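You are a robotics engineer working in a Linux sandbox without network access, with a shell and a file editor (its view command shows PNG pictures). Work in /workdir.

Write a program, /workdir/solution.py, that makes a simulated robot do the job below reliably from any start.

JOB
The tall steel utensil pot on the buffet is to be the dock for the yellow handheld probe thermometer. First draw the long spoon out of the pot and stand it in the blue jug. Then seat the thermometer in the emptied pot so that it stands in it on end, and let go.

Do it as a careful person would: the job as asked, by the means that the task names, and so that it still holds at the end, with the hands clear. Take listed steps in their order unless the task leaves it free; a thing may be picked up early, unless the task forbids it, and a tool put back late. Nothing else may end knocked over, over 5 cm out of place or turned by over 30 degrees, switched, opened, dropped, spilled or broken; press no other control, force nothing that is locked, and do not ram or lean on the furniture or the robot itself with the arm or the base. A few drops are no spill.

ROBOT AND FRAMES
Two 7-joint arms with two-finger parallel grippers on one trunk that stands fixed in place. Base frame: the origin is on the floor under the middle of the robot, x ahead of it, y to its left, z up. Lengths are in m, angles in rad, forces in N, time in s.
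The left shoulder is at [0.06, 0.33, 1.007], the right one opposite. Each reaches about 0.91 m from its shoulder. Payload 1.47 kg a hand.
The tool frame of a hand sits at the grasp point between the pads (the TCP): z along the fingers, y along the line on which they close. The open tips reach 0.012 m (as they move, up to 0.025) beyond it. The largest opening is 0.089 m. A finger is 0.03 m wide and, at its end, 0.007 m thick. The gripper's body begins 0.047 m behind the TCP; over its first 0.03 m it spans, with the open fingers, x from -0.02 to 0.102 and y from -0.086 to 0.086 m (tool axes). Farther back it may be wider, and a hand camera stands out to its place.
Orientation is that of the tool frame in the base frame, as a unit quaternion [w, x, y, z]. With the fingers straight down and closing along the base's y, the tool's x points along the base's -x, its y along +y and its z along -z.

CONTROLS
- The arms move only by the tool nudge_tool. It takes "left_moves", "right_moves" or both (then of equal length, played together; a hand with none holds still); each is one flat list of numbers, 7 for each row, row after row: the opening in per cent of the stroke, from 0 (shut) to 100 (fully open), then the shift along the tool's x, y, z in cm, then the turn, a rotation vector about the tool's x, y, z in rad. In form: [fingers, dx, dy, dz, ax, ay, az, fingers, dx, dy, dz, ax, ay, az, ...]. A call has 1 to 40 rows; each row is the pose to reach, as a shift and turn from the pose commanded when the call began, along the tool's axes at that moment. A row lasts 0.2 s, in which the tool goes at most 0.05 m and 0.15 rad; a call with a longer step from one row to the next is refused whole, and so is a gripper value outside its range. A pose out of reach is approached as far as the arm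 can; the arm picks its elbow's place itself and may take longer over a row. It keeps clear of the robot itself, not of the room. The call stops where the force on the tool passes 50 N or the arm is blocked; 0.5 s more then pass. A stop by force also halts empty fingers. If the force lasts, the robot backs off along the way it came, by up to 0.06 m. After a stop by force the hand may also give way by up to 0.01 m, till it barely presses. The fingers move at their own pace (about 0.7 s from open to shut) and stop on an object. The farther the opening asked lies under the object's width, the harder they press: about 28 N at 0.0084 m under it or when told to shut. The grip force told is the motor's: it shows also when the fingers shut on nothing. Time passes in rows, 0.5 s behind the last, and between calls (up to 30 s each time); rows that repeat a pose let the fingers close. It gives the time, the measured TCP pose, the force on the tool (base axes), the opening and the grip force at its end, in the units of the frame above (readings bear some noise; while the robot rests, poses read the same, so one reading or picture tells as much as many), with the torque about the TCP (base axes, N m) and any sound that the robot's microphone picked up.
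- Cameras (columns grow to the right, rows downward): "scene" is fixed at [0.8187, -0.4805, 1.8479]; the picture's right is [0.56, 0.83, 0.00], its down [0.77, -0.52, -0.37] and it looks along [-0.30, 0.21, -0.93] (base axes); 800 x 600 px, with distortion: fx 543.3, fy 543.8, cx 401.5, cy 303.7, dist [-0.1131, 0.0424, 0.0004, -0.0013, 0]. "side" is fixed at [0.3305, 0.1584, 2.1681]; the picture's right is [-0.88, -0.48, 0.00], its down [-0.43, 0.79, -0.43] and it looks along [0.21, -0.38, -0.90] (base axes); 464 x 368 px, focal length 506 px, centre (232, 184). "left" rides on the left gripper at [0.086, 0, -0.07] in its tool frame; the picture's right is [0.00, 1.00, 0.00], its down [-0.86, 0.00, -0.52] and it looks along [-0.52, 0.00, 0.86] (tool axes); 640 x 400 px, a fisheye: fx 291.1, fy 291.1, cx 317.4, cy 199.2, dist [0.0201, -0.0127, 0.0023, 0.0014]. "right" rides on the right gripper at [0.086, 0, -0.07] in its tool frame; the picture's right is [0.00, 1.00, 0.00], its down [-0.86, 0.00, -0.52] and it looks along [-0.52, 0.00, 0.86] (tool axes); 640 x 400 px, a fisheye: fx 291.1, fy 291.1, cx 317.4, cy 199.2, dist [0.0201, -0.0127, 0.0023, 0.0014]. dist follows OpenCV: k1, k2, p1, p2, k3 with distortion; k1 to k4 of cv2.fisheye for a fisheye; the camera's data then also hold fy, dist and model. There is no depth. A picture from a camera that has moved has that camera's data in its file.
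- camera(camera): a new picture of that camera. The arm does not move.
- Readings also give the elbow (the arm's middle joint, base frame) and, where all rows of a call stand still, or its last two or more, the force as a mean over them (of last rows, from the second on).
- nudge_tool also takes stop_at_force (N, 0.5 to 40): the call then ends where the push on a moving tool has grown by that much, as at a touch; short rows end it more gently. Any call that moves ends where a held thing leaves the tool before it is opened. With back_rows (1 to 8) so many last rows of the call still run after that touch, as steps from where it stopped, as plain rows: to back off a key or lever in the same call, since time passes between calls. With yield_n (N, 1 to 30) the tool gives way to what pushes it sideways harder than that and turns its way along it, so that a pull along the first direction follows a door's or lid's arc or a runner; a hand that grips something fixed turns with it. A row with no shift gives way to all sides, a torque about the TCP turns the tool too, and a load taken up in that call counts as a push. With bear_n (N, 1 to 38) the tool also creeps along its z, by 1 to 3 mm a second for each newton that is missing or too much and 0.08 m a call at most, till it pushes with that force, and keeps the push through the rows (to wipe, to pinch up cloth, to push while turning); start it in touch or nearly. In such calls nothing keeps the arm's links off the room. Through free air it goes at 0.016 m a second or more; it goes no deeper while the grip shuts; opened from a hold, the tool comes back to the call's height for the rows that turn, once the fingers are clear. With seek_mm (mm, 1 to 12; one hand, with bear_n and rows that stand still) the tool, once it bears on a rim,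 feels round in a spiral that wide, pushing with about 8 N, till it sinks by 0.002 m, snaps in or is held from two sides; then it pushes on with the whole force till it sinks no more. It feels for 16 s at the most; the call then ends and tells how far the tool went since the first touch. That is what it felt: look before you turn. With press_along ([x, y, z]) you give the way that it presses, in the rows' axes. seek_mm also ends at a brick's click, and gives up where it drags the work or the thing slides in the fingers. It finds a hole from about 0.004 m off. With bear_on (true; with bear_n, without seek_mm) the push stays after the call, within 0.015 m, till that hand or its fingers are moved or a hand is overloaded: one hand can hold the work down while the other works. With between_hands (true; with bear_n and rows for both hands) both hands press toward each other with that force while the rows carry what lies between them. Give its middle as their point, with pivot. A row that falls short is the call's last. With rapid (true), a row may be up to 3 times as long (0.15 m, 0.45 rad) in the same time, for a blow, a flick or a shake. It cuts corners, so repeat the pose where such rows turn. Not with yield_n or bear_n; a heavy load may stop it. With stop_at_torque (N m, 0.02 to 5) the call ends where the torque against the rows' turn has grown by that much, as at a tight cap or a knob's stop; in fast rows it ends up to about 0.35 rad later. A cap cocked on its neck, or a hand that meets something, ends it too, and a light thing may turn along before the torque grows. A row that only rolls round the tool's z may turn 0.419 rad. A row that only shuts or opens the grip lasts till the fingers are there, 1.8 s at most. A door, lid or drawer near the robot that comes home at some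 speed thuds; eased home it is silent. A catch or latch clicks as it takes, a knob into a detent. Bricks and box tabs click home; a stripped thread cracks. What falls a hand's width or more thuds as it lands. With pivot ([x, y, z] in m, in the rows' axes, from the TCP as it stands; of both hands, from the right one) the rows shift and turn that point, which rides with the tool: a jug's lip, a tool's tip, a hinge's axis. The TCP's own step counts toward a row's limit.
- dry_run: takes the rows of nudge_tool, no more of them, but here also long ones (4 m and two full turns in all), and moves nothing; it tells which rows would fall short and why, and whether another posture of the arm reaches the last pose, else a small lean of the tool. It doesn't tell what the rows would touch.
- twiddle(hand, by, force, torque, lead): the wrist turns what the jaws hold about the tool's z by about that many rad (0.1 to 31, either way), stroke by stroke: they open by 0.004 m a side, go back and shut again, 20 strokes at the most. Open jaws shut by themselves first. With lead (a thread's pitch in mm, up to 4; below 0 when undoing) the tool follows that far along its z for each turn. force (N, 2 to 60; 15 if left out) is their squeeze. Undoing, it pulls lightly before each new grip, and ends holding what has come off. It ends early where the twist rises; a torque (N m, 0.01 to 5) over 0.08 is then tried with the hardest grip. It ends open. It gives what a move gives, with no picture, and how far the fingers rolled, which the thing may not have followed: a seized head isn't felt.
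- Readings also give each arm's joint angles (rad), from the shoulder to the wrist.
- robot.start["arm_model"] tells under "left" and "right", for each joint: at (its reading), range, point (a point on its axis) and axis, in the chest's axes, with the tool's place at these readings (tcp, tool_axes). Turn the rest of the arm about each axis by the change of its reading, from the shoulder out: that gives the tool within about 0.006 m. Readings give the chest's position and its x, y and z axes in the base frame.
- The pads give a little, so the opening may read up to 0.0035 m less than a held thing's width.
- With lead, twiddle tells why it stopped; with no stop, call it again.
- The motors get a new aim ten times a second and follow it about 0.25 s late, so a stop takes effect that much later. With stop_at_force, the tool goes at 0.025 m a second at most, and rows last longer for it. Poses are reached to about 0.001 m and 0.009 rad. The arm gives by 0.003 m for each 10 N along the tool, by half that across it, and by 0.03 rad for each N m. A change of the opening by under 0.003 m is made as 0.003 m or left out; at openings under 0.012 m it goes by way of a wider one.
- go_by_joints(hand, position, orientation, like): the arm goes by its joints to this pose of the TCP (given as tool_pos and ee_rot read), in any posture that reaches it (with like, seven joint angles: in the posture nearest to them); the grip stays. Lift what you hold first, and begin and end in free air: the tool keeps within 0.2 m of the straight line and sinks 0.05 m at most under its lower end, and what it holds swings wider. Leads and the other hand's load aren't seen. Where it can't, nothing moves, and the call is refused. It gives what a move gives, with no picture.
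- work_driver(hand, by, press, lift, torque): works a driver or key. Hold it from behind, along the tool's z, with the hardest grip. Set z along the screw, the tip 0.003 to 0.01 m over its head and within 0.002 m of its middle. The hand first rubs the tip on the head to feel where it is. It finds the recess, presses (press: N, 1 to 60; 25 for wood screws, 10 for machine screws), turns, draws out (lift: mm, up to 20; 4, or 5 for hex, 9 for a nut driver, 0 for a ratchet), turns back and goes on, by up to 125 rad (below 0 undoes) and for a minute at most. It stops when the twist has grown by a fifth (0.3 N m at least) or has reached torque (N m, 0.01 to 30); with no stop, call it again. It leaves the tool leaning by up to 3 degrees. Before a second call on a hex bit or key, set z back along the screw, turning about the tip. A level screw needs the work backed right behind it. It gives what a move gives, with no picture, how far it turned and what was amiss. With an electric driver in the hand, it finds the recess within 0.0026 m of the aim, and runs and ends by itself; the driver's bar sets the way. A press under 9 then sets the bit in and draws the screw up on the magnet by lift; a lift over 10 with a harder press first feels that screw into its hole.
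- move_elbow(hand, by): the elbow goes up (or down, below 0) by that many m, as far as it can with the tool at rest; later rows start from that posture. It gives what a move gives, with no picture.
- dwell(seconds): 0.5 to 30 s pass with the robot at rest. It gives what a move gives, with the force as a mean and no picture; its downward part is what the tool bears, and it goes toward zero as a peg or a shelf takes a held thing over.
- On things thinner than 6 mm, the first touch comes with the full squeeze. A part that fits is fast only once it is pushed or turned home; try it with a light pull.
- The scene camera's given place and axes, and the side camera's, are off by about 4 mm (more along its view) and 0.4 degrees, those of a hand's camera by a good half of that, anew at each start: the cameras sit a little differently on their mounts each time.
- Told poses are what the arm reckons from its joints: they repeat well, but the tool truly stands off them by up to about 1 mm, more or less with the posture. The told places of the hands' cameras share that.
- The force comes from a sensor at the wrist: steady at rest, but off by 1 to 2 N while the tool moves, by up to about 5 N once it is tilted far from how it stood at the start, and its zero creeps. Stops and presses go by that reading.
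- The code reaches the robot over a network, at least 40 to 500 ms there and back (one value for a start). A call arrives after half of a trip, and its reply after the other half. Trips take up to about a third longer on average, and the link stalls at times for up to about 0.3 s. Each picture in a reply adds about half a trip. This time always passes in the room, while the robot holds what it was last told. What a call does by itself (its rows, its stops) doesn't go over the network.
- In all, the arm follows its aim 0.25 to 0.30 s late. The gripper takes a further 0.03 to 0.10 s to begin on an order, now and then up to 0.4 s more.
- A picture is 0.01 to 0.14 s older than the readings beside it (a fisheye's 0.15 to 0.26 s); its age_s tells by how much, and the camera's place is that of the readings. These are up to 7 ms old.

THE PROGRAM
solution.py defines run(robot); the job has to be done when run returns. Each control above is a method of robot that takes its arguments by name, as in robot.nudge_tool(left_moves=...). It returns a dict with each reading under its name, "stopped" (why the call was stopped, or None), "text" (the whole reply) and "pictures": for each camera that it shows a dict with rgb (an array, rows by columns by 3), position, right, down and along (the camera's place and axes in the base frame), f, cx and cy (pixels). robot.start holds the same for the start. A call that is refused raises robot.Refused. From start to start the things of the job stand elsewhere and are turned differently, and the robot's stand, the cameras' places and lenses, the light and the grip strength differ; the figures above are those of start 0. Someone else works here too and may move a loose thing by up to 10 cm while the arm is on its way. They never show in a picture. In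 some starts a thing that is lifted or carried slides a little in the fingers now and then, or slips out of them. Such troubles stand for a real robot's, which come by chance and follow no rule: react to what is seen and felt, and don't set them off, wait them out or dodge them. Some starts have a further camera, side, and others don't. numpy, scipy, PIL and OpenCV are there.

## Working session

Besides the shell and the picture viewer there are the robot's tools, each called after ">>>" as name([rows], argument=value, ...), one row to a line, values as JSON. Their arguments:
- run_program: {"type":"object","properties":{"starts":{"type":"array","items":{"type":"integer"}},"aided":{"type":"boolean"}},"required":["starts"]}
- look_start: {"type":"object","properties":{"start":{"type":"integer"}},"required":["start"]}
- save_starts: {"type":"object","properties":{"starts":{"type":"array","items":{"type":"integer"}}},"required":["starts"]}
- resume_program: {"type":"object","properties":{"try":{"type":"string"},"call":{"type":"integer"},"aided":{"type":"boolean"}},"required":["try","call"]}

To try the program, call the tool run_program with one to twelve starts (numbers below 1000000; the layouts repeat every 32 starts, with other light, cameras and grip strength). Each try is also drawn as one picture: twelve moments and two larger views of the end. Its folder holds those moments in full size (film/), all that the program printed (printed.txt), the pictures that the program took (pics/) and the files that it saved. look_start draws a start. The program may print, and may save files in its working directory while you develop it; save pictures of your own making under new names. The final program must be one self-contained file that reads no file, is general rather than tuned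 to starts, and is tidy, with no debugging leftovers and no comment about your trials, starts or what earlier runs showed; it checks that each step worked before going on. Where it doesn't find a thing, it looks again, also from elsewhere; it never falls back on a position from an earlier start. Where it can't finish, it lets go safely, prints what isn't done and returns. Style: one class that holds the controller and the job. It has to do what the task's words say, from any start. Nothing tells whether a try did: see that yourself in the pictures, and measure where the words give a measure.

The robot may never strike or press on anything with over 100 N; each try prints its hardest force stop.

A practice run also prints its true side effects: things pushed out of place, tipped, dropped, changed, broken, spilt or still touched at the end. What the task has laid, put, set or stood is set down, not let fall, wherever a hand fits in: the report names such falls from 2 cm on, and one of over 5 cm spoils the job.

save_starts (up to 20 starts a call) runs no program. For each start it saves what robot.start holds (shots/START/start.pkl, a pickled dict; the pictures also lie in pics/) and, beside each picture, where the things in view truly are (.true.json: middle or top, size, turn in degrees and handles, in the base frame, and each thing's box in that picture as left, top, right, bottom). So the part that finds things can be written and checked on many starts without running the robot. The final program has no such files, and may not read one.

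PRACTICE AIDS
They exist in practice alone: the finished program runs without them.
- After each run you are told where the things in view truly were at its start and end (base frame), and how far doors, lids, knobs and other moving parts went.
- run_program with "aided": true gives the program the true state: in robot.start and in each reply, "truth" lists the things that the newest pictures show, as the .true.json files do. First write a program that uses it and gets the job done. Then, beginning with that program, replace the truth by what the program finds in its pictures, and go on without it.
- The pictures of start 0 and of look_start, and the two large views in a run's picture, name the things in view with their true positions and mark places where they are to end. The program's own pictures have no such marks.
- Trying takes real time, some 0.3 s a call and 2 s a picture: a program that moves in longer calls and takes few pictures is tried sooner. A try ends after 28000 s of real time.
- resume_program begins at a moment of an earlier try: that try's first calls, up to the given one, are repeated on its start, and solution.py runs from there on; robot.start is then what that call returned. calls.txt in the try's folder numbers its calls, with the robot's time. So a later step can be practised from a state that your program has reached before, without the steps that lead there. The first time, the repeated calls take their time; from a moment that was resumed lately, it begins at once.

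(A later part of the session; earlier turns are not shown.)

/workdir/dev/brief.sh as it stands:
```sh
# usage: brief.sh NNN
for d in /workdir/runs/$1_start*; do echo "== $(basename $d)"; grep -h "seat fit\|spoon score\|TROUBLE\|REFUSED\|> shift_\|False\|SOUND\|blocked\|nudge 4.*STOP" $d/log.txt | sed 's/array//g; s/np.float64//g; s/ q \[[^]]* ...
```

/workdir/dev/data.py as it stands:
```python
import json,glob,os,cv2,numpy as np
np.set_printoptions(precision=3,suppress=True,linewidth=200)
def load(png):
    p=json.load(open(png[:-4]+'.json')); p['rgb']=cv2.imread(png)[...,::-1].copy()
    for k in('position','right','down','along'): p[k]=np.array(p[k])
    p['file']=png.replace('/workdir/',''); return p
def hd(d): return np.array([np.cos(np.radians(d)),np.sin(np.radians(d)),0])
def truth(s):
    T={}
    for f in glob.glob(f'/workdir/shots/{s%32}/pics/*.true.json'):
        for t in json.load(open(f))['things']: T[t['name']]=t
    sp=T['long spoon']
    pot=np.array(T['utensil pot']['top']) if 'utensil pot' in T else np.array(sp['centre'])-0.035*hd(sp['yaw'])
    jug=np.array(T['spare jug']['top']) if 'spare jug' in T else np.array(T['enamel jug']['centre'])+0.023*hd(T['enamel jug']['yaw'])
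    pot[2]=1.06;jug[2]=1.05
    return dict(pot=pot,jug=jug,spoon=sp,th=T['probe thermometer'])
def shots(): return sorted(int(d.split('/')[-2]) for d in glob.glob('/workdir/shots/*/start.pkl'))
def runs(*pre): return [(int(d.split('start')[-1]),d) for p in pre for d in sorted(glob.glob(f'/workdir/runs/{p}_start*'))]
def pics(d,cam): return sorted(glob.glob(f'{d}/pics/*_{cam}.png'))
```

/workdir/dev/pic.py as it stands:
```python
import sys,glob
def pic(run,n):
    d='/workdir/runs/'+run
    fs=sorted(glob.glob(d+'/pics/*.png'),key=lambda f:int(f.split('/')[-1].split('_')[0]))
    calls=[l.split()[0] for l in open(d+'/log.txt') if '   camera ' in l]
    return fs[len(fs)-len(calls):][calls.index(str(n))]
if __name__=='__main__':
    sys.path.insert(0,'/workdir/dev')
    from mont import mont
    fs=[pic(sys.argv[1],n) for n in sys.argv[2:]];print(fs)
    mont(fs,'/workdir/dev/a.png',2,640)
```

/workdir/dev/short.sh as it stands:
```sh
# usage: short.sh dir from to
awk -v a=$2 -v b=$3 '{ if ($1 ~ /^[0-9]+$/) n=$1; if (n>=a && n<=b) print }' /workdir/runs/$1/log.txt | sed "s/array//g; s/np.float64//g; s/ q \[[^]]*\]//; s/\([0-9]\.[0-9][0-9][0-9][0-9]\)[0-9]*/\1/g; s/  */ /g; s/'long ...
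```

```bash
cd /workdir/dev; cp main.py ../solution.py; sh brief.sh 036; python3 gaps.py 036
```

```text
== 036_start13
spoon score 0.381 next 0.235 
spoon score 0.588 next 0.268 
> shift_thermometer []
< still_lies [] False
TROUBLE dock_thermometer the thermometer is no longer where it was seen
seat fit [-0.174 0.001 0.092] 69.252 from [-0.175 -0.000 0.087] 69.734 res 0.312
seat fit [-0.175 0.002 0.089] 70.089 from [-0.174 0.001 0.092] 69.252 res 0.251
161    camera right [('long spoon', [0.435, -0.173, 1.02], 65.0, 13), ('probe thermometer', [0.804, -0.323, 1.014], -160.0, 85)]
== 036_start26
spoon score 0.460 next 0.224 
spoon score 0.438 next 0.182 
< still_lies [] False
TROUBLE dock_thermometer the thermometer is no longer where it was seen
seat fit [-0.178 -0.000 0.100] 67.748 from [-0.176 -0.000 0.086 ] 70.298 res 0.462
seat fit [-0.181 -0.000 0.097] 68.556 from [-0.178 -0.000 0.100] 67.748 res 0.337
151    camera right [('long spoon', [0.42, 0.027, 1.021], 72.0, 9), ('probe thermometer', [0.881, -0.214, 1.014], -154.0, 85)]
== 036_start28
spoon score 0.351 next 0.197 
spoon score 0.518 next 0.248 
seat fit [-0.177 0.000 0.090] 70.443 from [-0.176 0.001 0.086] 70.254 res 0.382
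seat fit [-0.178 0.000 0.088] 71.023 from [-0.177 0.000 0.090] 70.443 res 0.277
127    camera right [('long spoon', [0.463, -0.115, 1.022], -115.0, 7), ('probe thermometer', [0.877, 0.007, 1.014], -149.0, 85)]
== 036_start29
spoon score 0.383 next 0.211 
spoon score 0.479 next 0.186 
< still_lies [] False
TROUBLE dock_thermometer the thermometer is no longer where it was seen
seat fit [-0.174 0.002 0.087 ] 69.618 from [-0.176 -0.000 0.085] 70.278 res 0.329
seat fit [-0.175 0.002 0.083] 70.658 from [-0.174 0.002 0.087 ] 69.618 res 0.208
150    camera right [('long spoon', [0.4, -0.152, 1.02], -112.0, 12), ('probe thermometer', [0.628, -0.166, 1.013], -129.0, 83)]
== 036_start42
spoon score 0.448 next 0.183 
spoon score 0.564 next 0.238 
> shift_thermometer []
seat fit [-0.165 -0.000 0.110] 62.925 from [-0.175 0.000 0.086] 69.941 res 0.534
seat fit [-0.169 -0.000 0.109] 63.803 from [-0.165 -0.000 0.110] 62.925 res 0.296
141    camera right [('long spoon', [0.471, -0.176, 1.021], -121.0, 10), ('probe thermometer', [0.723, -0.077, 1.014], -127.0, 85)]
== 036_start53
spoon score 0.440 next 0.177 
spoon score 0.484 next 0.189 
> shift_thermometer []
113 nudge t 151.7 [0.367, -0.334, 1.089] F [0.8, 0.8, -0.1] gap 0.0 3.5 elb 1.274 STOP stopped in row 6 (right hand): th
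TROUBLE dock_thermometer the held thing slipped out of the fingers
seat fit [-0.166 0.002 0.103] 63.107 from [-0.176 0.001 0.085] 70.250 res 0.336
seat fit [-0.167 0.002 0.102] 63.419 from [-0.166 0.002 0.103] 63.107 res 0.425
170    camera right [('long spoon', [0.32, -0.106, 1.022], -89.0, 6), ('probe thermometer', [0.8, -0.181, 1.014], -144.0, 95)]
036_start13 d 0.71 cen +3.5 -2.1 step 12.1 held 4 at rim 38.8 -0.3 -> 5 at 39.4 +2.1
036_start26 d 0.80 cen +0.9 +1.9 step 11.9 held 4 at rim 36.7 -0.1 -> 5 at 35.4 +0.8
036_start28 d 0.85 cen -1.6 +1.2 step 12.6 held 4 at rim 33.3 +0.4 -> 5 at 35.4 -0.9
036_start29 d 0.56 cen +1.3 -3.1 step 11.1 held 4 at rim 38.9 -0.8 -> 7 at 37.3 +6.4
036_start42 d 0.68 cen -1.2 -0.1 step 10.7 held 4 at rim 37.4 -1.2 -> 5 at 36.8 -0.6
036_start53 d 0.72 cen +0.5 -1.8 step 12.8 held -5 at rim 32.9 +1.1 -> -5 at 34.5 +1.5
```

```bash
cd /workdir/dev; sh short.sh 036_start53 140 170 140 | grep -v "find_rims\|^> " | sed 's/(S, [^)]*), //'; python3 pic.py 036_start53 $(grep "camera right" ../runs/036_start53/log.txt | tail -6 | awk 'NR==1||NR==2||NR==4||NR==5{print $1}')
```

```text
140 nudge t 185.7 [0.3453, -0.3469, 0.9297] F [0.3, 1.1, -0.3] gap 0.0318 27.5 
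< roomier_lie [] (([ 0.4066, -0.3604, 0.9 ]), (5.7143))
141 nudge t 188.2 [0.3855, -0.3456, 0.956] F [-0.1, 0.8, -1.4] gap 0.0318 27.2 
< take_thermometer [] True
142 nudge t 190.8 [0.385, -0.3456, 1.1836] F [0.2, 0.5, -1.5] gap 0.0318 27.4 
143 nudge t 197.8 [0.5427, -0.067, 1.3598] F [-1.1, 0.0, -0.2] gap 0.0318 26.8 
145 camera right [(T, [0.569, -0.054, 1.272], 24.0, 83)]
seat fit [-0.1663 0.002 0.1036] 63.1073 from [-0.1768 0.0013 0.0855] 70.2507 res 0.3362
< locate ['pot'] (([ 0.7672, -0.2004, 1.06 ]), (0.4256))
146 nudge t 202.2 [0.7496, -0.2062, 1.29] F [-1.1, 0.0, -0.5] gap 0.0318 27.0 
148 camera right [(T, [0.767, -0.199, 1.199], -148.0, 91)]
seat fit [-0.1673 0.0021 0.1028] 63.4199 from [-0.1663 0.002 0.1036] 63.1073 res 0.4257
149 nudge 4 t 210.6 [0.7767, -0.1942, 1.1304] F [-1.2, 0.3, -0.5] gap 0.0318 27.4 
151 camera right [(T, [0.788, -0.189, 1.037], -158.0, 95)]
< over_vessel [] True
152 nudge t 213.6 [0.7878, -0.1884, 1.118] F [-1.9, 0.1, -0.3] gap 0.0318 26.6 
153 nudge 2 t 215.8 [0.7882, -0.1882, 1.1072] F [-1.2, 0.4, 0.5] gap 0.0318 27.5 STOP stopped in row 8 (right hand): the force on the tool c
154 nudge 2 t 216.9 [0.788, -0.1881, 1.1072] F [-1.0, 0.3, 0.7] gap 0.0318 26.9 STOP stopped in row 3 (right hand): the force on the tool ch
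155 nudge t 218.1 [0.788, -0.1881, 1.1072] F [-1.3, 0.4, 0.1] gap 0.0539 0.1 
156 nudge t 219.7 [0.7337, -0.2138, 1.1423] F [-0.9, 0.3, -0.1] gap 0.0539 0.1 
157 nudge t 220.9 [0.7334, -0.214, 1.2148] F [-0.9, 0.0, -0.4] gap 0.0539 0.1 
158 nudge t 222.3 [0.7335, -0.2137, 1.2156] F [-1.2, 0.3, -0.3] gap 0.0889 0.0 
159 go_by t 224.0 [0.6212, -0.2663, 1.275] F [-0.6, 0.3, -0.1] gap 0.0889 0.1 
161 camera right [(T, [0.8, -0.181, 1.014], -144.0, 95)]
< locate ['pot'] (([ 0.7723, -0.1923, 1.06 ]), (0.4353))
162 nudge t 226.8 [0.7491, -0.165, 1.2066] F [-0.9, 0.5, 0.7] gap 0.0889 0.1 
164 camera right [(T, [0.8, -0.181, 1.014], -144.0, 95)]
165 nudge t 229.2 [0.7634, -0.1965, 1.2051] F [-0.8, 0.5, -0.3] gap 0.0889 0.1 
167 camera right [(T, [0.8, -0.181, 1.014], -144.0, 95)]
168 nudge t 231.5 [0.7779, -0.228, 1.2058] F [-1.0, 0.4, -0.7] gap 0.0889 0.0 
170 camera right [(T, [0.8, -0.181, 1.014], -144.0, 95)]
< thermometer_stands [] True
['/workdir/runs/036_start53/pics/173_right.png', '/workdir/runs/036_start53/pics/177_right.png', '/workdir/runs/036_start53/pics/191_right.png', '/workdir/runs/036_start53/pics/194_right.png']
```

View /workdir/dev/a.png

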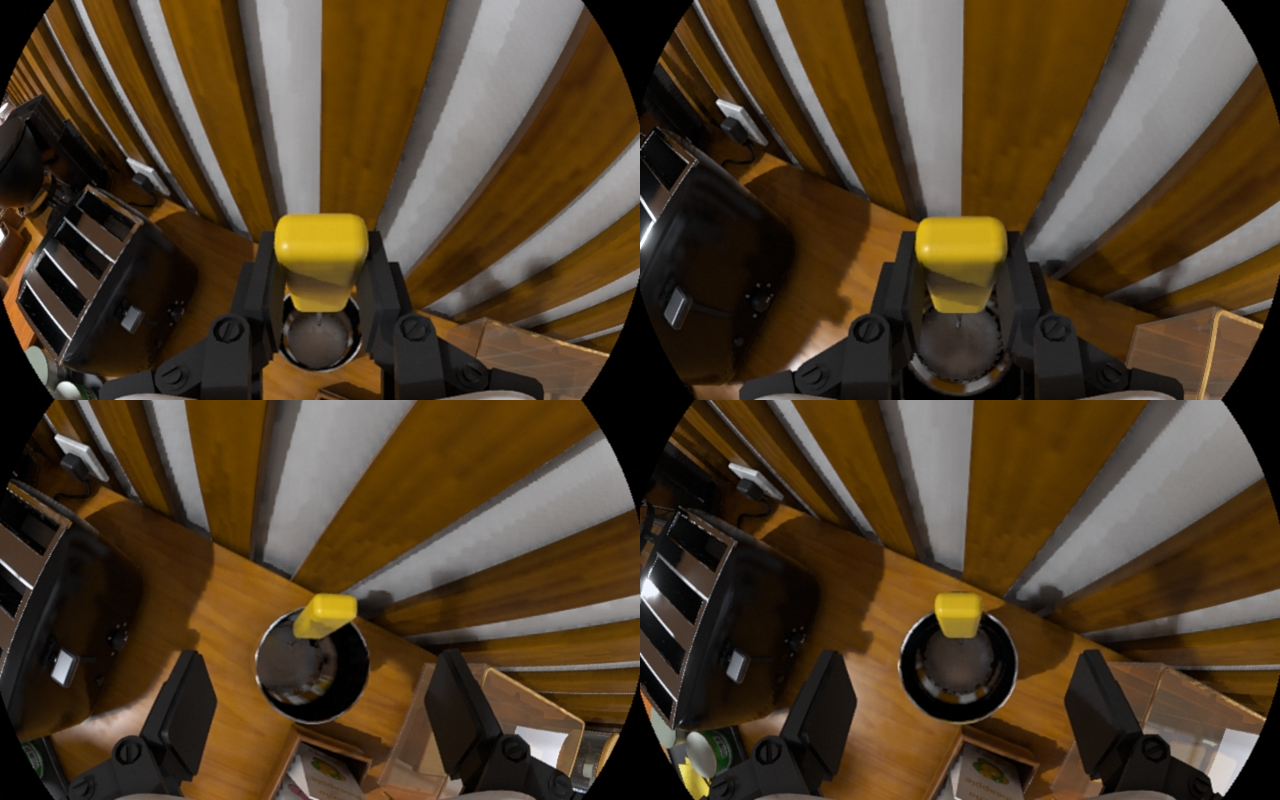

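```bash
cd /workdir && cmp solution.py dev/main.py && wc -l solution.py && sed -n 1,330p solution.py
```

```text
884 solution.py
"""Stand the long spoon in the blue jug, then dock the probe thermometer in the utensil pot.

The right arm does the work and the left one is moved aside. Lengths are in m and angles in rad,
in the base frame. A pose is a pair of the TCP and the tool's axes (the columns of a matrix).
A seat tells how a thing sits in the fingers: x, y and z of its foot in the tool frame, and the
pitch of the tool at which it hangs plumb.
"""
import cv2
import numpy as np
from scipy.optimize import least_squares
from scipy.spatial import cKDTree
from scipy.spatial.transform import Rotation

DEG = np.pi / 180
UP = np.array([0.0, 0.0, 1.0])

# The buffet and the sizes of the things on it.
TOP = 0.900
BUFFET = (0.15, 1.00, -0.85, 0.35)
VESSEL_FLOOR = TOP + 0.004
RIM_Z = {"pot": TOP + 0.160, "jug": TOP + 0.150}
RIM_RADIUS = {"pot": 0.0500, "jug": 0.0475}
SPOON_LENGTH = 0.235
THERMOMETER_LENGTH = 0.220
BODY_LENGTH, BODY_WIDTH, BODY_DEPTH, BODY_FILLET = 0.100, 0.032, 0.018, 0.006
TO_TIP = THERMOMETER_LENGTH - BODY_LENGTH / 2  # From the middle of the body.
CLEAR_Z = TOP + 0.265  # Above everything, a standing spoon included.

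# The range of hue in degrees from that of the buffet's wood, and the least saturation.
WARM_COLOURS = {"wood": (-5.5, 8, 0.42), "buffet": (-2.5, 8, 0.42),
                "yellow": (8, 35, 0.42), "shaded yellow": (4.5, 35, 0.6)}

# The right arm. The hand's bulk is a set of balls in the tool frame: x, y, z and radius.
SHOULDER = np.array([0.06, -0.33, 1.007])
FLANGE, WRIST_OFFSET, WRIST_REACH = 0.247, 0.076, 0.630
STROKE, FINGERTIP, FINGER_WIDTH = 0.089, 0.024, 0.030
HAND = np.array([[0, -0.05, -0.045, 0.025], [0, 0.05, -0.045, 0.025], [0, 0, -0.09, 0.054],
                 [0, 0, -0.15, 0.045], [-0.045, 0, -0.1, 0.025], [0.06, 0, -0.09, 0.02],
                 [0.093, 0, -0.088, 0.02]])
STRADDLE = 0.056  # The opening with which the fingers go down around the thermometer.
OPEN_TIPS = np.array([[x, side * STRADDLE / 2, FINGERTIP] for x in (-0.012, 0, 0.012) for side in (-1, 1)])

# Bearings from the shoulder in which the hand's camera searches the buffet.
LOOKOUTS = np.array([10, -20, 35, -45]) * DEG
# Places of the TCP, from a vessel's rim, at which the camera sees past the fingers and their load.
EMPTY_STANDS = np.array([[-0.16, 0, 0.215]])
LOADED_STANDS = np.array([[-0.15, -0.215, 0.3], [-0.15, 0.215, 0.3]])
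# How far short of a vessel the TCP stays to look into it, from one attempt to the next.
VIEWPOINTS = (0.04, 0.01, 0.07)
# Views of a vessel: how much farther back than the viewpoint, and how far swung to the side.
STEEP_VIEWS = [(0.0, -14 * DEG), (0.0, 0.0), (0.0, 14 * DEG)]
SLANT_VIEWS = [(0.08, 28 * DEG), (0.15, 0.0), (0.08, -28 * DEG)]
TRIES = 16


# Geometry

def unit(vector):
    return vector / np.linalg.norm(vector, axis=-1, keepdims=True)


def wrap(angle):
    return (angle + np.pi) % (2 * np.pi) - np.pi


def heading(angle):
    """The level unit vector with this bearing."""
    return np.stack([np.cos(angle), np.sin(angle), np.zeros_like(angle)], -1)


def bearing(vector):
    return np.arctan2(vector[1], vector[0])


def apart(a, b):
    """The level distance between points."""
    return np.linalg.norm((a - b)[..., :2], axis=-1)


def at_height(point, z):
    return np.array([point[0], point[1], z])


def turn(rotation_vector):
    return Rotation.from_rotvec(rotation_vector).as_matrix()


def frame(azimuth, pitch):
    """Tool axes that close level, the fingers raised from straight down toward the azimuth."""
    x = heading(azimuth) * np.cos(pitch) + UP * np.sin(pitch)
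    z = heading(azimuth) * np.sin(pitch) - UP * np.cos(pitch)
    return np.column_stack([x, np.cross(z, x), z])


def azimuth_of(axes):
    return bearing(axes[:, 1]) + np.pi / 2


def pitch_of(axes):
    return np.arcsin(axes[2, 0])


def overreach(point, axes):
    """How far a pose puts the wrist beyond the arm's reach."""
    fingers = axes[:, 2]
    flange = point - FLANGE * fingers - SHOULDER
    wrist = flange - WRIST_OFFSET * unit(flange - (flange @ fingers) * fingers)
    return max(0.0, np.linalg.norm(wrist) - WRIST_REACH)


def within_reach(point, axes):
    """The pose, drawn level toward the shoulder as far as the arm needs."""
    while overreach(point, axes) and apart(point, SHOULDER) > 0.25:
        point = point - 0.005 * heading(bearing(point - SHOULDER))
    return point, axes


def around(point, half):
    return point[0] - half, point[0] + half, point[1] - half, point[1] + half


def level(area, z, step):
    """A level grid of points: rows along the base's x, columns along its y."""
    x, y = np.mgrid[area[0]:area[1]:step, area[2]:area[3]:step]
    return np.stack([x, y, np.full_like(x, z)], -1)


def placed(points, origins, yaws):
    """Copies of a set of points, turned about the vertical and shifted to each origin."""
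    yaws = np.asarray(yaws)[..., None]
    return (origins[..., None, :] + points[:, :1] * heading(yaws)
            + points[:, 1:2] * heading(yaws + np.pi / 2) + points[:, 2:] * UP)


# Pictures

def project(pic, points):
    """Pixels of points; what the lens cannot see lands far outside the picture."""
    axes = np.array([pic["right"], pic["down"], pic["along"]], float)
    x, y, z = np.moveaxis((points - pic["position"]) @ axes.T, -1, 0)
    k = pic.get("dist", np.zeros(5))
    r = np.hypot(x, y) + 1e-12
    angle = np.arctan2(r, z)
    if pic.get("model") == "fisheye":
        gain = angle * np.polyval([k[3], k[2], k[1], k[0], 1], angle ** 2) / r
        u, v = x * gain, y * gain
    else:
        x, y = x / np.maximum(z, 1e-3), y / np.maximum(z, 1e-3)
        s = x * x + y * y
        gain = np.polyval([k[4], k[1], k[0], 1], s)
        u = x * gain + 2 * k[2] * x * y + k[3] * (s + 2 * x * x)
        v = y * gain + 2 * k[3] * x * y + k[2] * (s + 2 * y * y)
    pixels = np.stack([u * pic["f"] + pic["cx"], v * pic.get("fy", pic["f"]) + pic["cy"]], -1)
    return np.where(angle[..., None] < 60 * DEG, pixels, -1000.0)


def sample(pic, image, points):
    """Values of an image made from this picture, at a two-dimensional array of points."""
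    pixels = project(pic, points).astype(np.float32)
    return cv2.remap(np.asarray(image, np.float32), pixels, None, cv2.INTER_LINEAR)


def smooth(pic):
    return cv2.GaussianBlur(np.asarray(pic["rgb"], np.float32) / 255, (0, 0), 0.75)


def morph(mask, operation, size):
    kernel = cv2.getStructuringElement(cv2.MORPH_ELLIPSE, (size, size))
    return cv2.morphologyEx(mask.astype(np.uint8), operation, kernel)


def colour_mask(pic, colour):
    """Where the picture shows "blue" or one of the warm colours."""
    h, s, v = cv2.split(cv2.cvtColor(smooth(pic), cv2.COLOR_RGB2HSV))
    if colour == "blue":
        return (h > 195) & (h < 250) & (s > 0.3) & (v > 0.05)
    warm = (h > 26) & (h < 40) & (s > 0.6) & (v > 0.3)
    h = h - (np.median(h[warm]) if warm.any() else 32)  # The wood's hue gives the colour cast.
    low, high, palest = WARM_COLOURS[colour]
    return (h > low) & (h < high) & (s > palest) & (v > 0.1)


def shows(pic, colour, points):
    return sample(pic, colour_mask(pic, colour), points) > 0.5


def rod_evidence(pic, rods, radius):
    """How much each point of each straight row of points stands out from both its sides, from 0 to 1."""
    tone = np.sqrt(smooth(pic))
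    tone += 0.5 * (tone - tone.mean(-1, keepdims=True))
    sight = rods - pic["position"]
    pixel = np.linalg.norm(sight, axis=-1, keepdims=True) / pic["f"]
    across = unit(np.cross(rods[:, -1:] - rods[:, :1], sight[:, :1])) * (radius + 2 * pixel)
    left, middle, right = (sample(pic, tone, rods + k * across) for k in (-1, 0, 1))
    ridge = np.linalg.norm(2 * middle - left - right, axis=-1) - np.linalg.norm(left - right, axis=-1)
    ridge = np.maximum(ridge, 0)
    return ridge / (ridge + 0.14)


def glint_evidence(pic, points):
    """How much each point shines out of its surroundings, from 0 to 1."""
    shine = cv2.morphologyEx(np.sqrt(smooth(pic)).min(-1), cv2.MORPH_TOPHAT, np.ones((9, 9)))
    glint = sample(pic, cv2.dilate(shine, np.ones((3, 3))), points)
    return glint / (glint + 0.3)


# Finding the things

def find_rims(pic, vessel, area):
    """Likely centres of a vessel's rim as (score from 0 to 1, point), the best first."""
    step, radius = 0.002, RIM_RADIUS[vessel]
    grid = level(area, RIM_Z[vessel], step)
    plan = sample(pic, smooth(pic), grid)
    seen = morph(sample(pic, np.ones(pic["rgb"].shape[:2]), grid) > 0.99, cv2.MORPH_ERODE, 5)
    gx, gy = (cv2.Sobel(np.sqrt(plan), -1, k, 1 - k) / 8 for k in (0, 1))
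    xx, yy, xy = (gx * gx).sum(-1), (gy * gy).sum(-1), (gx * gy).sum(-1)
    edges = seen * (xx - yy + 2j * xy) / (xx + yy + 0.015 ** 2)  # Their phase is twice their direction.
    dx, dy = np.mgrid[-30:31, -30:31] * step
    r, radial = np.hypot(dx, dy), np.exp(2j * np.arctan2(dy, dx))
    ring = np.exp(-0.5 * ((r - radius) / step) ** 2)
    ring, disc = ring / ring.sum(), (r < radius - 0.004) / np.sum(r < radius - 0.004)

    def mean(field, kernel):
        return cv2.filter2D(np.float32(field), -1, np.float32(kernel), borderType=cv2.BORDER_CONSTANT)

    score = sum(mean(part(edges ** n), part(ring * radial ** n)) / 2
                for n in (1, 2) for part in (np.real, np.imag))
    blue = shows(pic, "blue", grid)
    if vessel == "jug":
        score *= np.clip(mean(blue, disc) / 0.35, 0, 1)
    else:
        steel = (plan.max(-1) < 0.42) & ~blue & ~shows(pic, "wood", grid)
        docked = morph(shows(pic, "yellow", grid), cv2.MORPH_CLOSE, 15)
        score *= np.clip((mean(steel, disc) + np.minimum(mean(docked, disc), 0.3) - 0.55) / 0.25, 0, 1)
    found = []
    for i, j in np.argwhere((score == cv2.dilate(score, np.ones((31, 31)))) & (score > 0.2)):
        peak = np.s_[max(i - 2, 0):i + 3, max(j - 2, 0):j + 3]
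        share = np.maximum(score[peak] - 0.85 * score[i, j], 0)
        found.append((score[i, j], np.tensordot(share / share.sum(), grid[peak], 2)))
    return sorted(found, key=lambda rim: -rim[0])


def stances(vessel, centre):
    """The ways in which a long thing may lean in a vessel: its feet and its axes."""
    feet = level(around(np.zeros(2), 0.0401), 0, 0.008).reshape(-1, 3)
    feet = feet[(np.linalg.norm(feet, axis=1) < 0.041) & (abs(feet[:, 1]) < 0.025)]
    angles = np.arange(0, 360, 2) * DEG
    rests = placed(np.array([[RIM_RADIUS[vessel] - 0.0075, 0, 0]]), centre, angles)
    feet = placed(feet, at_height(centre, VESSEL_FLOOR), angles)
    return feet.reshape(-1, 3), unit(rests - feet).reshape(-1, 3)


def find_standing_spoon(pics, vessel, centre, least_score):
    """The foot and axis of the spoon in a vessel, or None. It shows as a rod with a glinting end."""
    feet, axes = stances(vessel, centre)
    rods = np.linspace(feet + 0.06 * axes, feet + SPOON_LENGTH * axes, 41, axis=1)
    evidence = weight = 0
    for pic in pics:
        eye = pic["position"]
        crossing = eye + (rods - eye) * (centre[2] - eye[2]) / (rods[..., 2:] - eye[2])
        trust = np.float32(abs(apart(crossing, centre) - RIM_RADIUS[vessel] + 0.001) > 0.005)
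        length = apart(project(pic, rods[:, :1]), project(pic, rods[:, -1:]))
        trust[:, :-1] *= np.minimum(length / 40, 1)  # The rim looks like a rod; so does any speck, end on.
        rod = np.mean([rod_evidence(pic, rods[:, :-1], radius) for radius in (0.002, 0.005)], 0)
        evidence += trust * np.hstack([rod, glint_evidence(pic, rods[:, -1:])])
        weight += 0.87 * trust + 0.13
    whole, handle, end = (evidence[:, part].sum(1) / weight[:, part].sum(1)
                          for part in np.s_[:-1, -9:-1, -1:])
    score = np.cbrt(whole * handle * end)
    best = score.argmax()
    return (feet[best], axes[best]) if score[best] > least_score else None


def thermometer_stands(pics, centre):
    """Whether all pictures show the thermometer's yellow end at one place above the pot's rim."""
    feet, axes = stances("pot", centre)
    end = np.array([feet + (THERMOMETER_LENGTH - short) * axes for short in (0.015, 0.02, 0.025)])
    return np.all([shows(pic, "yellow", end) for pic in pics], (0, 1)).any()


def yellow_bodies(pic, area):
    """Yields each yellow patch of the thermometer body's size as two opposite lies, with its fullness.

    A lie is the point of the buffet under the body's middle, and the bearing of the probe.
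    """
    step = 0.001
    grid = level(area, TOP + 0.011, step)
    yellow = morph(shows(pic, "yellow", grid), cv2.MORPH_OPEN, 3)
    contours = []
    for gap in (13, 3):  # Wide gaps lie within the body, narrow ones part it from a mirror image.
        joined = morph(yellow, cv2.MORPH_CLOSE, gap)
        contours += cv2.findContours(joined, cv2.RETR_EXTERNAL, cv2.CHAIN_APPROX_SIMPLE)[0]
    for contour in contours:
        (x, y), (length, width), yaw = cv2.minAreaRect(np.float32(contour[:, 0, ::-1] * step))
        if length < width:
            length, width, yaw = width, length, yaw + 90
        if abs(length - BODY_LENGTH) < 0.02 and 0.013 < width < 0.052:
            fullness = cv2.contourArea(contour) * step ** 2 / (length * width)
            for way in (yaw * DEG, yaw * DEG + np.pi):
                yield (np.array([area[0] + x, area[2] + y, TOP]), way), fullness


def find_lying_thermometer(pics, area):
    """The lie of the yellow body that most clearly has a probe, or None."""
    probes = [np.linspace([0.06, aside, 0.01], [0.16, aside, 0.01], 40) for aside in (-0.004, 0, 0.004)]
    best, lie = 0.18, None
    for pic in pics:
        for (middle, way), fullness in yellow_bodies(pic, area):
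            fan = np.vstack([placed(probe, middle, way + np.linspace(-5, 5, 31) * DEG) for probe in probes])
            score = fullness ** 2 * rod_evidence(pic, fan, 0.002).mean(1).max()
            if score > best:
                best, lie = score, (middle, way)
    return lie


def alike(lie, other):
    return apart(lie[0], other[0]) < 0.015 and abs(wrap(lie[1] - other[1])) < 10 * DEG


def still_lies(pic, lie):
    """Whether the yellow of the body's free end fills its expected outline and keeps to it."""
    local = level((-0.08, 0.0, -0.04, 0.04), 0.014, 0.002).reshape(-1, 3)
    yellow = shows(pic, "yellow", placed(local, *lie)[None])[0]
    outside = np.maximum(abs(local[:, 0]) - BODY_LENGTH / 2, abs(local[:, 1]) - BODY_WIDTH / 2)
    inside = yellow[outside < 0]
    return inside.mean() > 0.15 and yellow[(outside > 0.008) & (outside < 0.025)].sum() < 0.2 * inside.sum()


def refit_seat(pic, pose, seat, across):
    """The seat that fits the held thermometer's outline; the given one if the outline is unclear."""
```

```bash
cd /workdir && sed -n 330,640p solution.py
```

```text
    """The seat that fits the held thermometer's outline; the given one if the outline is unclear."""
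    size = np.array([BODY_LENGTH, across, BODY_WIDTH + BODY_DEPTH - across])
    normals = unit(np.mgrid[-3.5:4, -3.5:4, -3.5:4].reshape(3, -1).T)
    body = np.sign(normals) * (size / 2 - BODY_FILLET) + BODY_FILLET * normals + [TO_TIP, 0, 0]

    def pixels(seat):
        return project(pic, pose[0] + (seat[:3] + body @ turn([0, seat[3] - np.pi / 2, 0])) @ pose[1].T)

    def extents(points):
        return (points @ heading(np.arange(0, 360, 15) * DEG)[:, :2].T).max(0)

    yellow = morph(morph(colour_mask(pic, "shaded yellow"), cv2.MORPH_CLOSE, 3), cv2.MORPH_OPEN, 3)
    _, patches, stats, centres = cv2.connectedComponentsWithStats(yellow)
    columns, rows = pixels(seat).T
    own = (stats[:, 4] > 50) & (abs(centres[:, 0] - columns.mean()) < 32) & (centres[:, 1] > rows.min())
    seen = np.argwhere(own[patches] & (yellow > 0))[:, ::-1]
    if not len(seen):
        return seat
    outline = extents(seen)
    fit = least_squares(lambda seat: extents(pixels(seat)) - outline, seat,
                        x_scale=[0.01, 0.01, 0.01, 0.1], loss="soft_l1", f_scale=0.5)
    return fit.x if np.median(abs(fit.fun)) < 1 and abs(fit.x[3] - seat[3]) < 20 * DEG else seat


def map_clutter(pics, lie, known):
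    """What surrounds the thermometer: search trees of "tall" and of "all" things, and the "edge".

    A place is free if any picture shows bare wood through it. `known` are points of tall things.
    """
    grid = level(BUFFET, TOP, 0.004)
    along = np.clip((grid - lie[0]) @ heading(lie[1]), -0.045, TO_TIP)
    own = apart(grid, lie[0] + along[..., None] * heading(lie[1])) < np.where(along < 0.06, 0.022, 0.007)

    def views(colour, height):
        return np.sum([shows(pic, colour, grid + height * UP) for pic in pics], 0)

    patches = cv2.connectedComponents(np.uint8(own | (views("wood", 0) > 0)), connectivity=4)[1]
    bare = patches == patches[own][0]
    edge = np.median(grid[bare.argmax(0), 0, 0][abs(grid[0, :, 1] - lie[0][1]) < 0.2])
    on_top = grid[..., 0] > edge + 0.01
    covered = on_top & ~own & ~(bare & (views("buffet", 0) > 0))  # Other wood is redder than the buffet's.
    tall = morph(covered & (views("buffet", 0.04) == 0), cv2.MORPH_OPEN, 3) > 0
    for height in (0.06, 0.09, 0.12):  # The jug's handle overhangs bare wood.
        tall |= on_top & (views("blue", height) >= len(pics) - 1)
    return {"tall": cKDTree(np.vstack([grid[tall], known])[:, :2]),
            "all": cKDTree(grid[on_top & ~bare | tall][:, :2]), "edge": edge}


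# Grips on the lying thermometer, as poses in the frame of its lie (x toward the probe)

def lying_grip(from_end, azimuth, pitch, clearance=0.0025):
    """A grip across the body, with the lowest corner of the fingers `clearance` above the buffet."""
    axes = frame(azimuth, pitch)
    height = clearance + FINGER_WIDTH / 2 * abs(np.sin(pitch))
    return np.array([from_end - BODY_LENGTH / 2, 0, height]) - FINGERTIP * axes[:, 2], axes


END_GRIP = lying_grip(0.033, np.pi, -20 * DEG)
EDGEWISE_GRIP = lying_grip(0.055, np.pi, -20 * DEG, clearance=0.011)  # Keeps the pads off the button.
SHIFTING_GRIPS = [lying_grip(from_end, azimuth, pitch * DEG)
                  for from_end in (0.062, 0.085) for pitch in (0, -20, 20) for azimuth in (np.pi, 0.0)]


def grip_pose(grip, lie, above=0.0):
    spin = turn(lie[1] * UP)
    return lie[0] + spin @ grip[0] + above * UP, spin @ grip[1]


def cramp(grip, middles, yaws, clutter):
    """How much room a grip lacks among the things and within the arm's reach, for each lie."""
    point, axes = grip
    balls = placed(point + HAND[:, :3] @ axes.T, middles, yaws)[..., :2]
    tips = placed(point + OPEN_TIPS @ axes.T, middles, yaws)[..., :2]
    flange = apart(placed(np.array([point - FLANGE * axes[:, 2]]), middles, yaws), SHOULDER)
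    lacks = [HAND[:, 3] + 0.018 - clutter["tall"].query(balls)[0], 0.01 - clutter["all"].query(tips)[0],
             abs(flange - np.clip(flange, 0.175, 0.6))]
    return np.concatenate(lacks, -1).max(-1)


def roomier_lie(grip, lie, clutter, roll):
    """The nearest lie, clear of the edge and all things, that this grip can bring the thermometer to.

    On the way it keeps its distance from tall things, and the wrist, now at `roll`, stays in range.
    """
    dx, dy, turns = np.mgrid[-0.14:0.141:0.02, -0.14:0.141:0.02, -1.5:1.51:0.25].reshape(3, -1)
    shifts = np.column_stack([dx, dy, 0 * dx])
    middles = np.linspace(lie[0] + shifts / 6, lie[0] + shifts, 6)
    yaws = np.linspace(lie[1] + turns / 6, lie[1] + turns, 6)
    rolls = roll - turns + bearing((middles[-1] - SHOULDER).T) - bearing(lie[0] - SHOULDER)
    spine = np.linspace([-0.045, 0, 0], [TO_TIP, 0, 0], 11)
    body = spine[:, 0] < BODY_LENGTH / 2
    swept = placed(spine, middles, yaws)[..., :2]
    room = clutter["tall"].query(swept)[0]
    berth = np.minimum(clutter["tall"].query(placed(spine, *lie)[:, :2])[0], 0.04)
    lacks = [cramp(END_GRIP, middles[-1], yaws[-1], clutter),
             cramp(grip, middles, yaws, clutter).max(0),
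             abs(rolls) - max(abs(roll), 2.75),
             3 * (berth - room).max((0, 2)),
             (np.where(body, 0.04, 0.032) - room[-1]).max(1),
             (np.where(body, 0.04, 0.012) - clutter["all"].query(swept[-1])[0]).max(1) / 2,
             (clutter["edge"] + 0.11 - swept[-1][:, body, 0].min(1)) / 6]
    best = np.argmin(20 * np.maximum(lacks, 0).sum(0) + np.hypot(dx, dy) + 0.06 * abs(turns))
    return middles[-1, best], yaws[-1, best]


class Job:
    """The controller and the job. A step that goes wrong raises RuntimeError and is tried again."""

    def __init__(self, robot):
        self.robot = robot
        self.state = robot.start
        self.fixed_cameras = [name for name in ("scene", "side") if name in robot.start["pictures"]]
        self.viewpoint = VIEWPOINTS[0]
        self.opening = STROKE
        self.holds = False
        self.seat = None
        self.home = None  # Where the thing taken last can be set back: foot, azimuth and lean.
        self.across = None  # The width of the thermometer between the fingers.
        self.doubted = None  # The lie at which a grasp was broken off last.
        self.vessels = {}
        self.spoon_top = None

    # The job

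    def run(self):
        steps = [(self.clear_arms, "moving the arms into place"),
                 (self.move_spoon, "standing the spoon in the jug"),
                 (self.dock_thermometer, "seating the thermometer in the pot")]
        for number, (step, _) in enumerate(steps):
            trouble = self.persist(step)
            if trouble:
                print(f"Not done: {', '.join(what for _, what in steps[number:])} ({trouble}).")
                break
        self.persist(self.withdraw)

    def persist(self, step):
        """Tries a step until it works. Returns what went wrong last if it never did."""
        trouble = None
        for attempt in range(TRIES):
            self.viewpoint = VIEWPOINTS[attempt % len(VIEWPOINTS)]
            try:
                if trouble:
                    self.recover()
                step()
                return None
            except (RuntimeError, self.robot.Refused) as error:
                trouble = str(error)
        return trouble

    def recover(self):
        """Sets a held thing back where it was taken and brings the hand up into free air."""
        if self.holds:
            foot, azimuth, lean = self.home
            self.rise()
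            self.swing(*within_reach(*self.holding(at_height(foot, CLEAR_Z + 0.02), azimuth, lean)))
            self.move(*self.holding(foot + 0.04 * UP, azimuth, lean), step=0.01, guard=4)
            self.touch_down(*self.holding(foot - 0.02 * UP, azimuth, lean))
            self.release()
        self.set_opening(max(self.opening, 0.04))
        self.rise()

    def clear_arms(self):
        point, axes = self.pose("left")
        self.follow([(np.array([0.30, max(point[1], 0.22), 1.30]), axes)], hand="left")
        self.move(at_height(SHOULDER + [0.28, 0.03, 0], 1.28), self.pose()[1])

    def move_spoon(self):
        self.locate("jug")
        if self.home and self.spoon_in_jug():  # An earlier attempt may have got it there.
            return
        pics = self.inspect("pot") + [self.look_into("pot", *view)[0] for view in SLANT_VIEWS]
        spoon = find_standing_spoon(pics, "pot", self.vessels["pot"], least_score=0.27)
        if not spoon:
            raise RuntimeError("the spoon was not found")
        self.draw_spoon(*spoon)
        self.stand_in("jug", rest=0.039, least_lean=9 * DEG)
        if not self.spoon_in_jug():
            raise RuntimeError("the spoon is not to be seen in the jug")

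    def dock_thermometer(self):
        survey = self.survey_thermometer()
        if survey:
            lie, clutter = survey
            if cramp(END_GRIP, *lie, clutter) > 0.005:
                lie = self.shift_thermometer(lie, clutter)
            flat = self.take_thermometer(lie, clutter)
            self.stand_in("pot", rest=0.038 if flat else 0.031, least_lean=4 * DEG)
        if not thermometer_stands(self.inspect("pot"), self.vessels["pot"]):
            raise RuntimeError("the thermometer is not to be seen in the pot")

    def withdraw(self):
        self.recover()
        self.go_to_lookout(LOOKOUTS[0])

    # Handling

    def draw_spoon(self, foot, axis):
        """Takes the spoon by the top of its flat handle and lifts it out of the pot."""
        pot = self.vessels["pot"]
        handle = foot + (SPOON_LENGTH - 0.032) * axis
        straight = bearing(pot - SHOULDER)
        options = []
        for azimuth in straight + np.arange(-15, 36, 5) * DEG:
            for pitch in np.arange(40, 71, 5) * DEG:
                z = frame(azimuth, pitch)[:, 2]
                y = unit(np.cross(z, axis))
                pose = handle - 0.008 * z, np.column_stack([np.cross(y, z), y, z])
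                askew = abs(wrap(2 * (azimuth - bearing(handle - pot)))) / 2
                cost = (askew + 0.4 * abs(azimuth - straight) + abs(np.arccos(-z @ axis) - 60 * DEG)
                        + 3 * max(0, pitch - 60 * DEG) + 100 * overreach(*pose))
                options.append((cost, *pose))
        _, point, axes = min(options, key=lambda option: option[0])

        near = point - 0.08 * axes[:, 2]
        self.swing(*within_reach(at_height(near, CLEAR_Z + 0.04), axes))
        self.move(near, axes)
        rims = find_rims(self.look(), "pot", around(pot, 0.08))
        if not rims or apart(rims[0][1], pot) > 0.01:
            raise RuntimeError("the pot is no longer where it was seen")
        self.set_opening(0.045)
        self.close_in(point, axes)
        self.grasp(foot, axis, thinnest=0.0012, thickest=0.013)
        azimuth = self.facing(pot)
        self.home = at_height(pot, VESSEL_FLOOR), azimuth, 0.0
        self.follow([(point + 0.015 * UP, axes),
                     self.holding(pot + 0.025 * UP - 0.01 * heading(azimuth), azimuth)], step=0.015)

    def take_thermometer(self, lie, clutter):
        """Takes the thermometer so that its probe can hang down. Tells whether it lay flat."""
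        lie = self.straddle(END_GRIP, lie)
        self.set_opening(BODY_WIDTH - 0.004)
        flat = self.state["right_grasp_force"] > 8
        grip = END_GRIP if flat else EDGEWISE_GRIP
        if not flat:
            self.set_opening(0.05)
            self.close_in(*grip_pose(grip, lie))
        tip = lie[0] + TO_TIP * heading(lie[1])
        self.across, height = (BODY_WIDTH, BODY_DEPTH) if flat else (BODY_DEPTH, BODY_WIDTH)
        self.grasp(tip + height / 2 * UP, -heading(lie[1]), self.across - 0.005, self.across + 0.005)
        self.bring_clear(grip, lie, clutter)
        return flat

    def shift_thermometer(self, lie, clutter):
        """Lays the thermometer down again where the hand has room at its end. Returns its new lie."""
        grip = min(SHIFTING_GRIPS, key=lambda grip: cramp(grip, *lie, clutter))
        lie = self.straddle(grip, lie)
        self.grasp(lie[0], UP, BODY_DEPTH - 0.005, BODY_WIDTH + 0.005)
        lie = self.bring_clear(grip, lie, clutter)
        self.touch_down(*grip_pose(grip, lie, -0.008))
        self.release()
        return lie

    def bring_clear(self, grip, lie, clutter):
        """Lifts the gripped thermometer a little and brings it over open wood. Returns the lie below it."""
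        goal = roomier_lie(grip, lie, clutter, roll=self.state["right_joint angles"][6])
        self.follow([grip_pose(grip, lie, 0.025), grip_pose(grip, goal, 0.025)], step=0.012)
        return goal

    def straddle(self, grip, lie):
        """Lowers the open fingers around the thermometer, watching it on the way. Returns its lie."""
        point, axes = grip_pose(grip, lie)
        self.rise()
        self.swing(*within_reach(at_height(point, CLEAR_Z + 0.07), axes))
        self.opening = STRADDLE
        self.move(point + 0.14 * UP, axes)
        bodies = [body for body, _ in yellow_bodies(self.look(), around(lie[0], 0.1)) if alike(body, lie)]
        if bodies:
            lie = bodies[0]
        else:
            self.doubt(lie)
        self.close_in(*grip_pose(grip, lie, 0.04))
        if not still_lies(self.look(), lie):
            self.doubt(lie)
        self.close_in(*grip_pose(grip, lie))
        return lie

    def doubt(self, lie):
        """Breaks off a grasp to look afresh, unless a fresh look has already borne this lie out."""
        if not (self.doubted and alike(lie, self.doubted)):
            self.doubted = lie
            raise RuntimeError("the thermometer is no longer where it was seen")

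    def stand_in(self, vessel, rest, least_lean):
        """Stands the held thing in a vessel, passing the rim's level `rest` beyond the middle.

        It is let go when it already leans at the far rim, as a fall onto the rim makes its foot skid.
        """
        for _ in range(3):
            centre, azimuth = self.locate(vessel)
            ahead = heading(azimuth)
            high = within_reach(*self.holding(at_height(centre - 0.06 * ahead, CLEAR_Z), azimuth))
            over = self.holding(centre + 0.035 * UP, azimuth)
            self.follow([high, over], step=0.025)
            if self.across:
                self.look_past_load()
            lean = max(least_lean, self.seat[3] - 66 * DEG)  # More lean keeps the wrist higher.
            foot = centre + rest * ahead - (centre[2] - VESSEL_FLOOR) * (UP + np.tan(lean) * ahead)
            entry = [self.holding(centre - 0.03 * UP, azimuth),
                     self.holding(foot + 0.03 * UP - 0.012 * ahead, azimuth, lean)]
            if not self.follow(entry, step=0.01, guard=4) and self.over_vessel():
                self.move(*self.holding(foot + 0.018 * UP, azimuth, lean), step=0.004)
                self.touch_down(*self.holding(foot - 0.025 * UP, azimuth, lean))
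                self.release()
                return
            self.move(*over, step=0.02)
        raise RuntimeError(f"the way into the {vessel} was not found")

    def holding(self, foot, azimuth, lean=0.0):
        """The pose that puts the held thing's foot here, with its top leaning toward the azimuth.

        Where the arm would have to stretch too far for that, the top leans back as much as needed.
```

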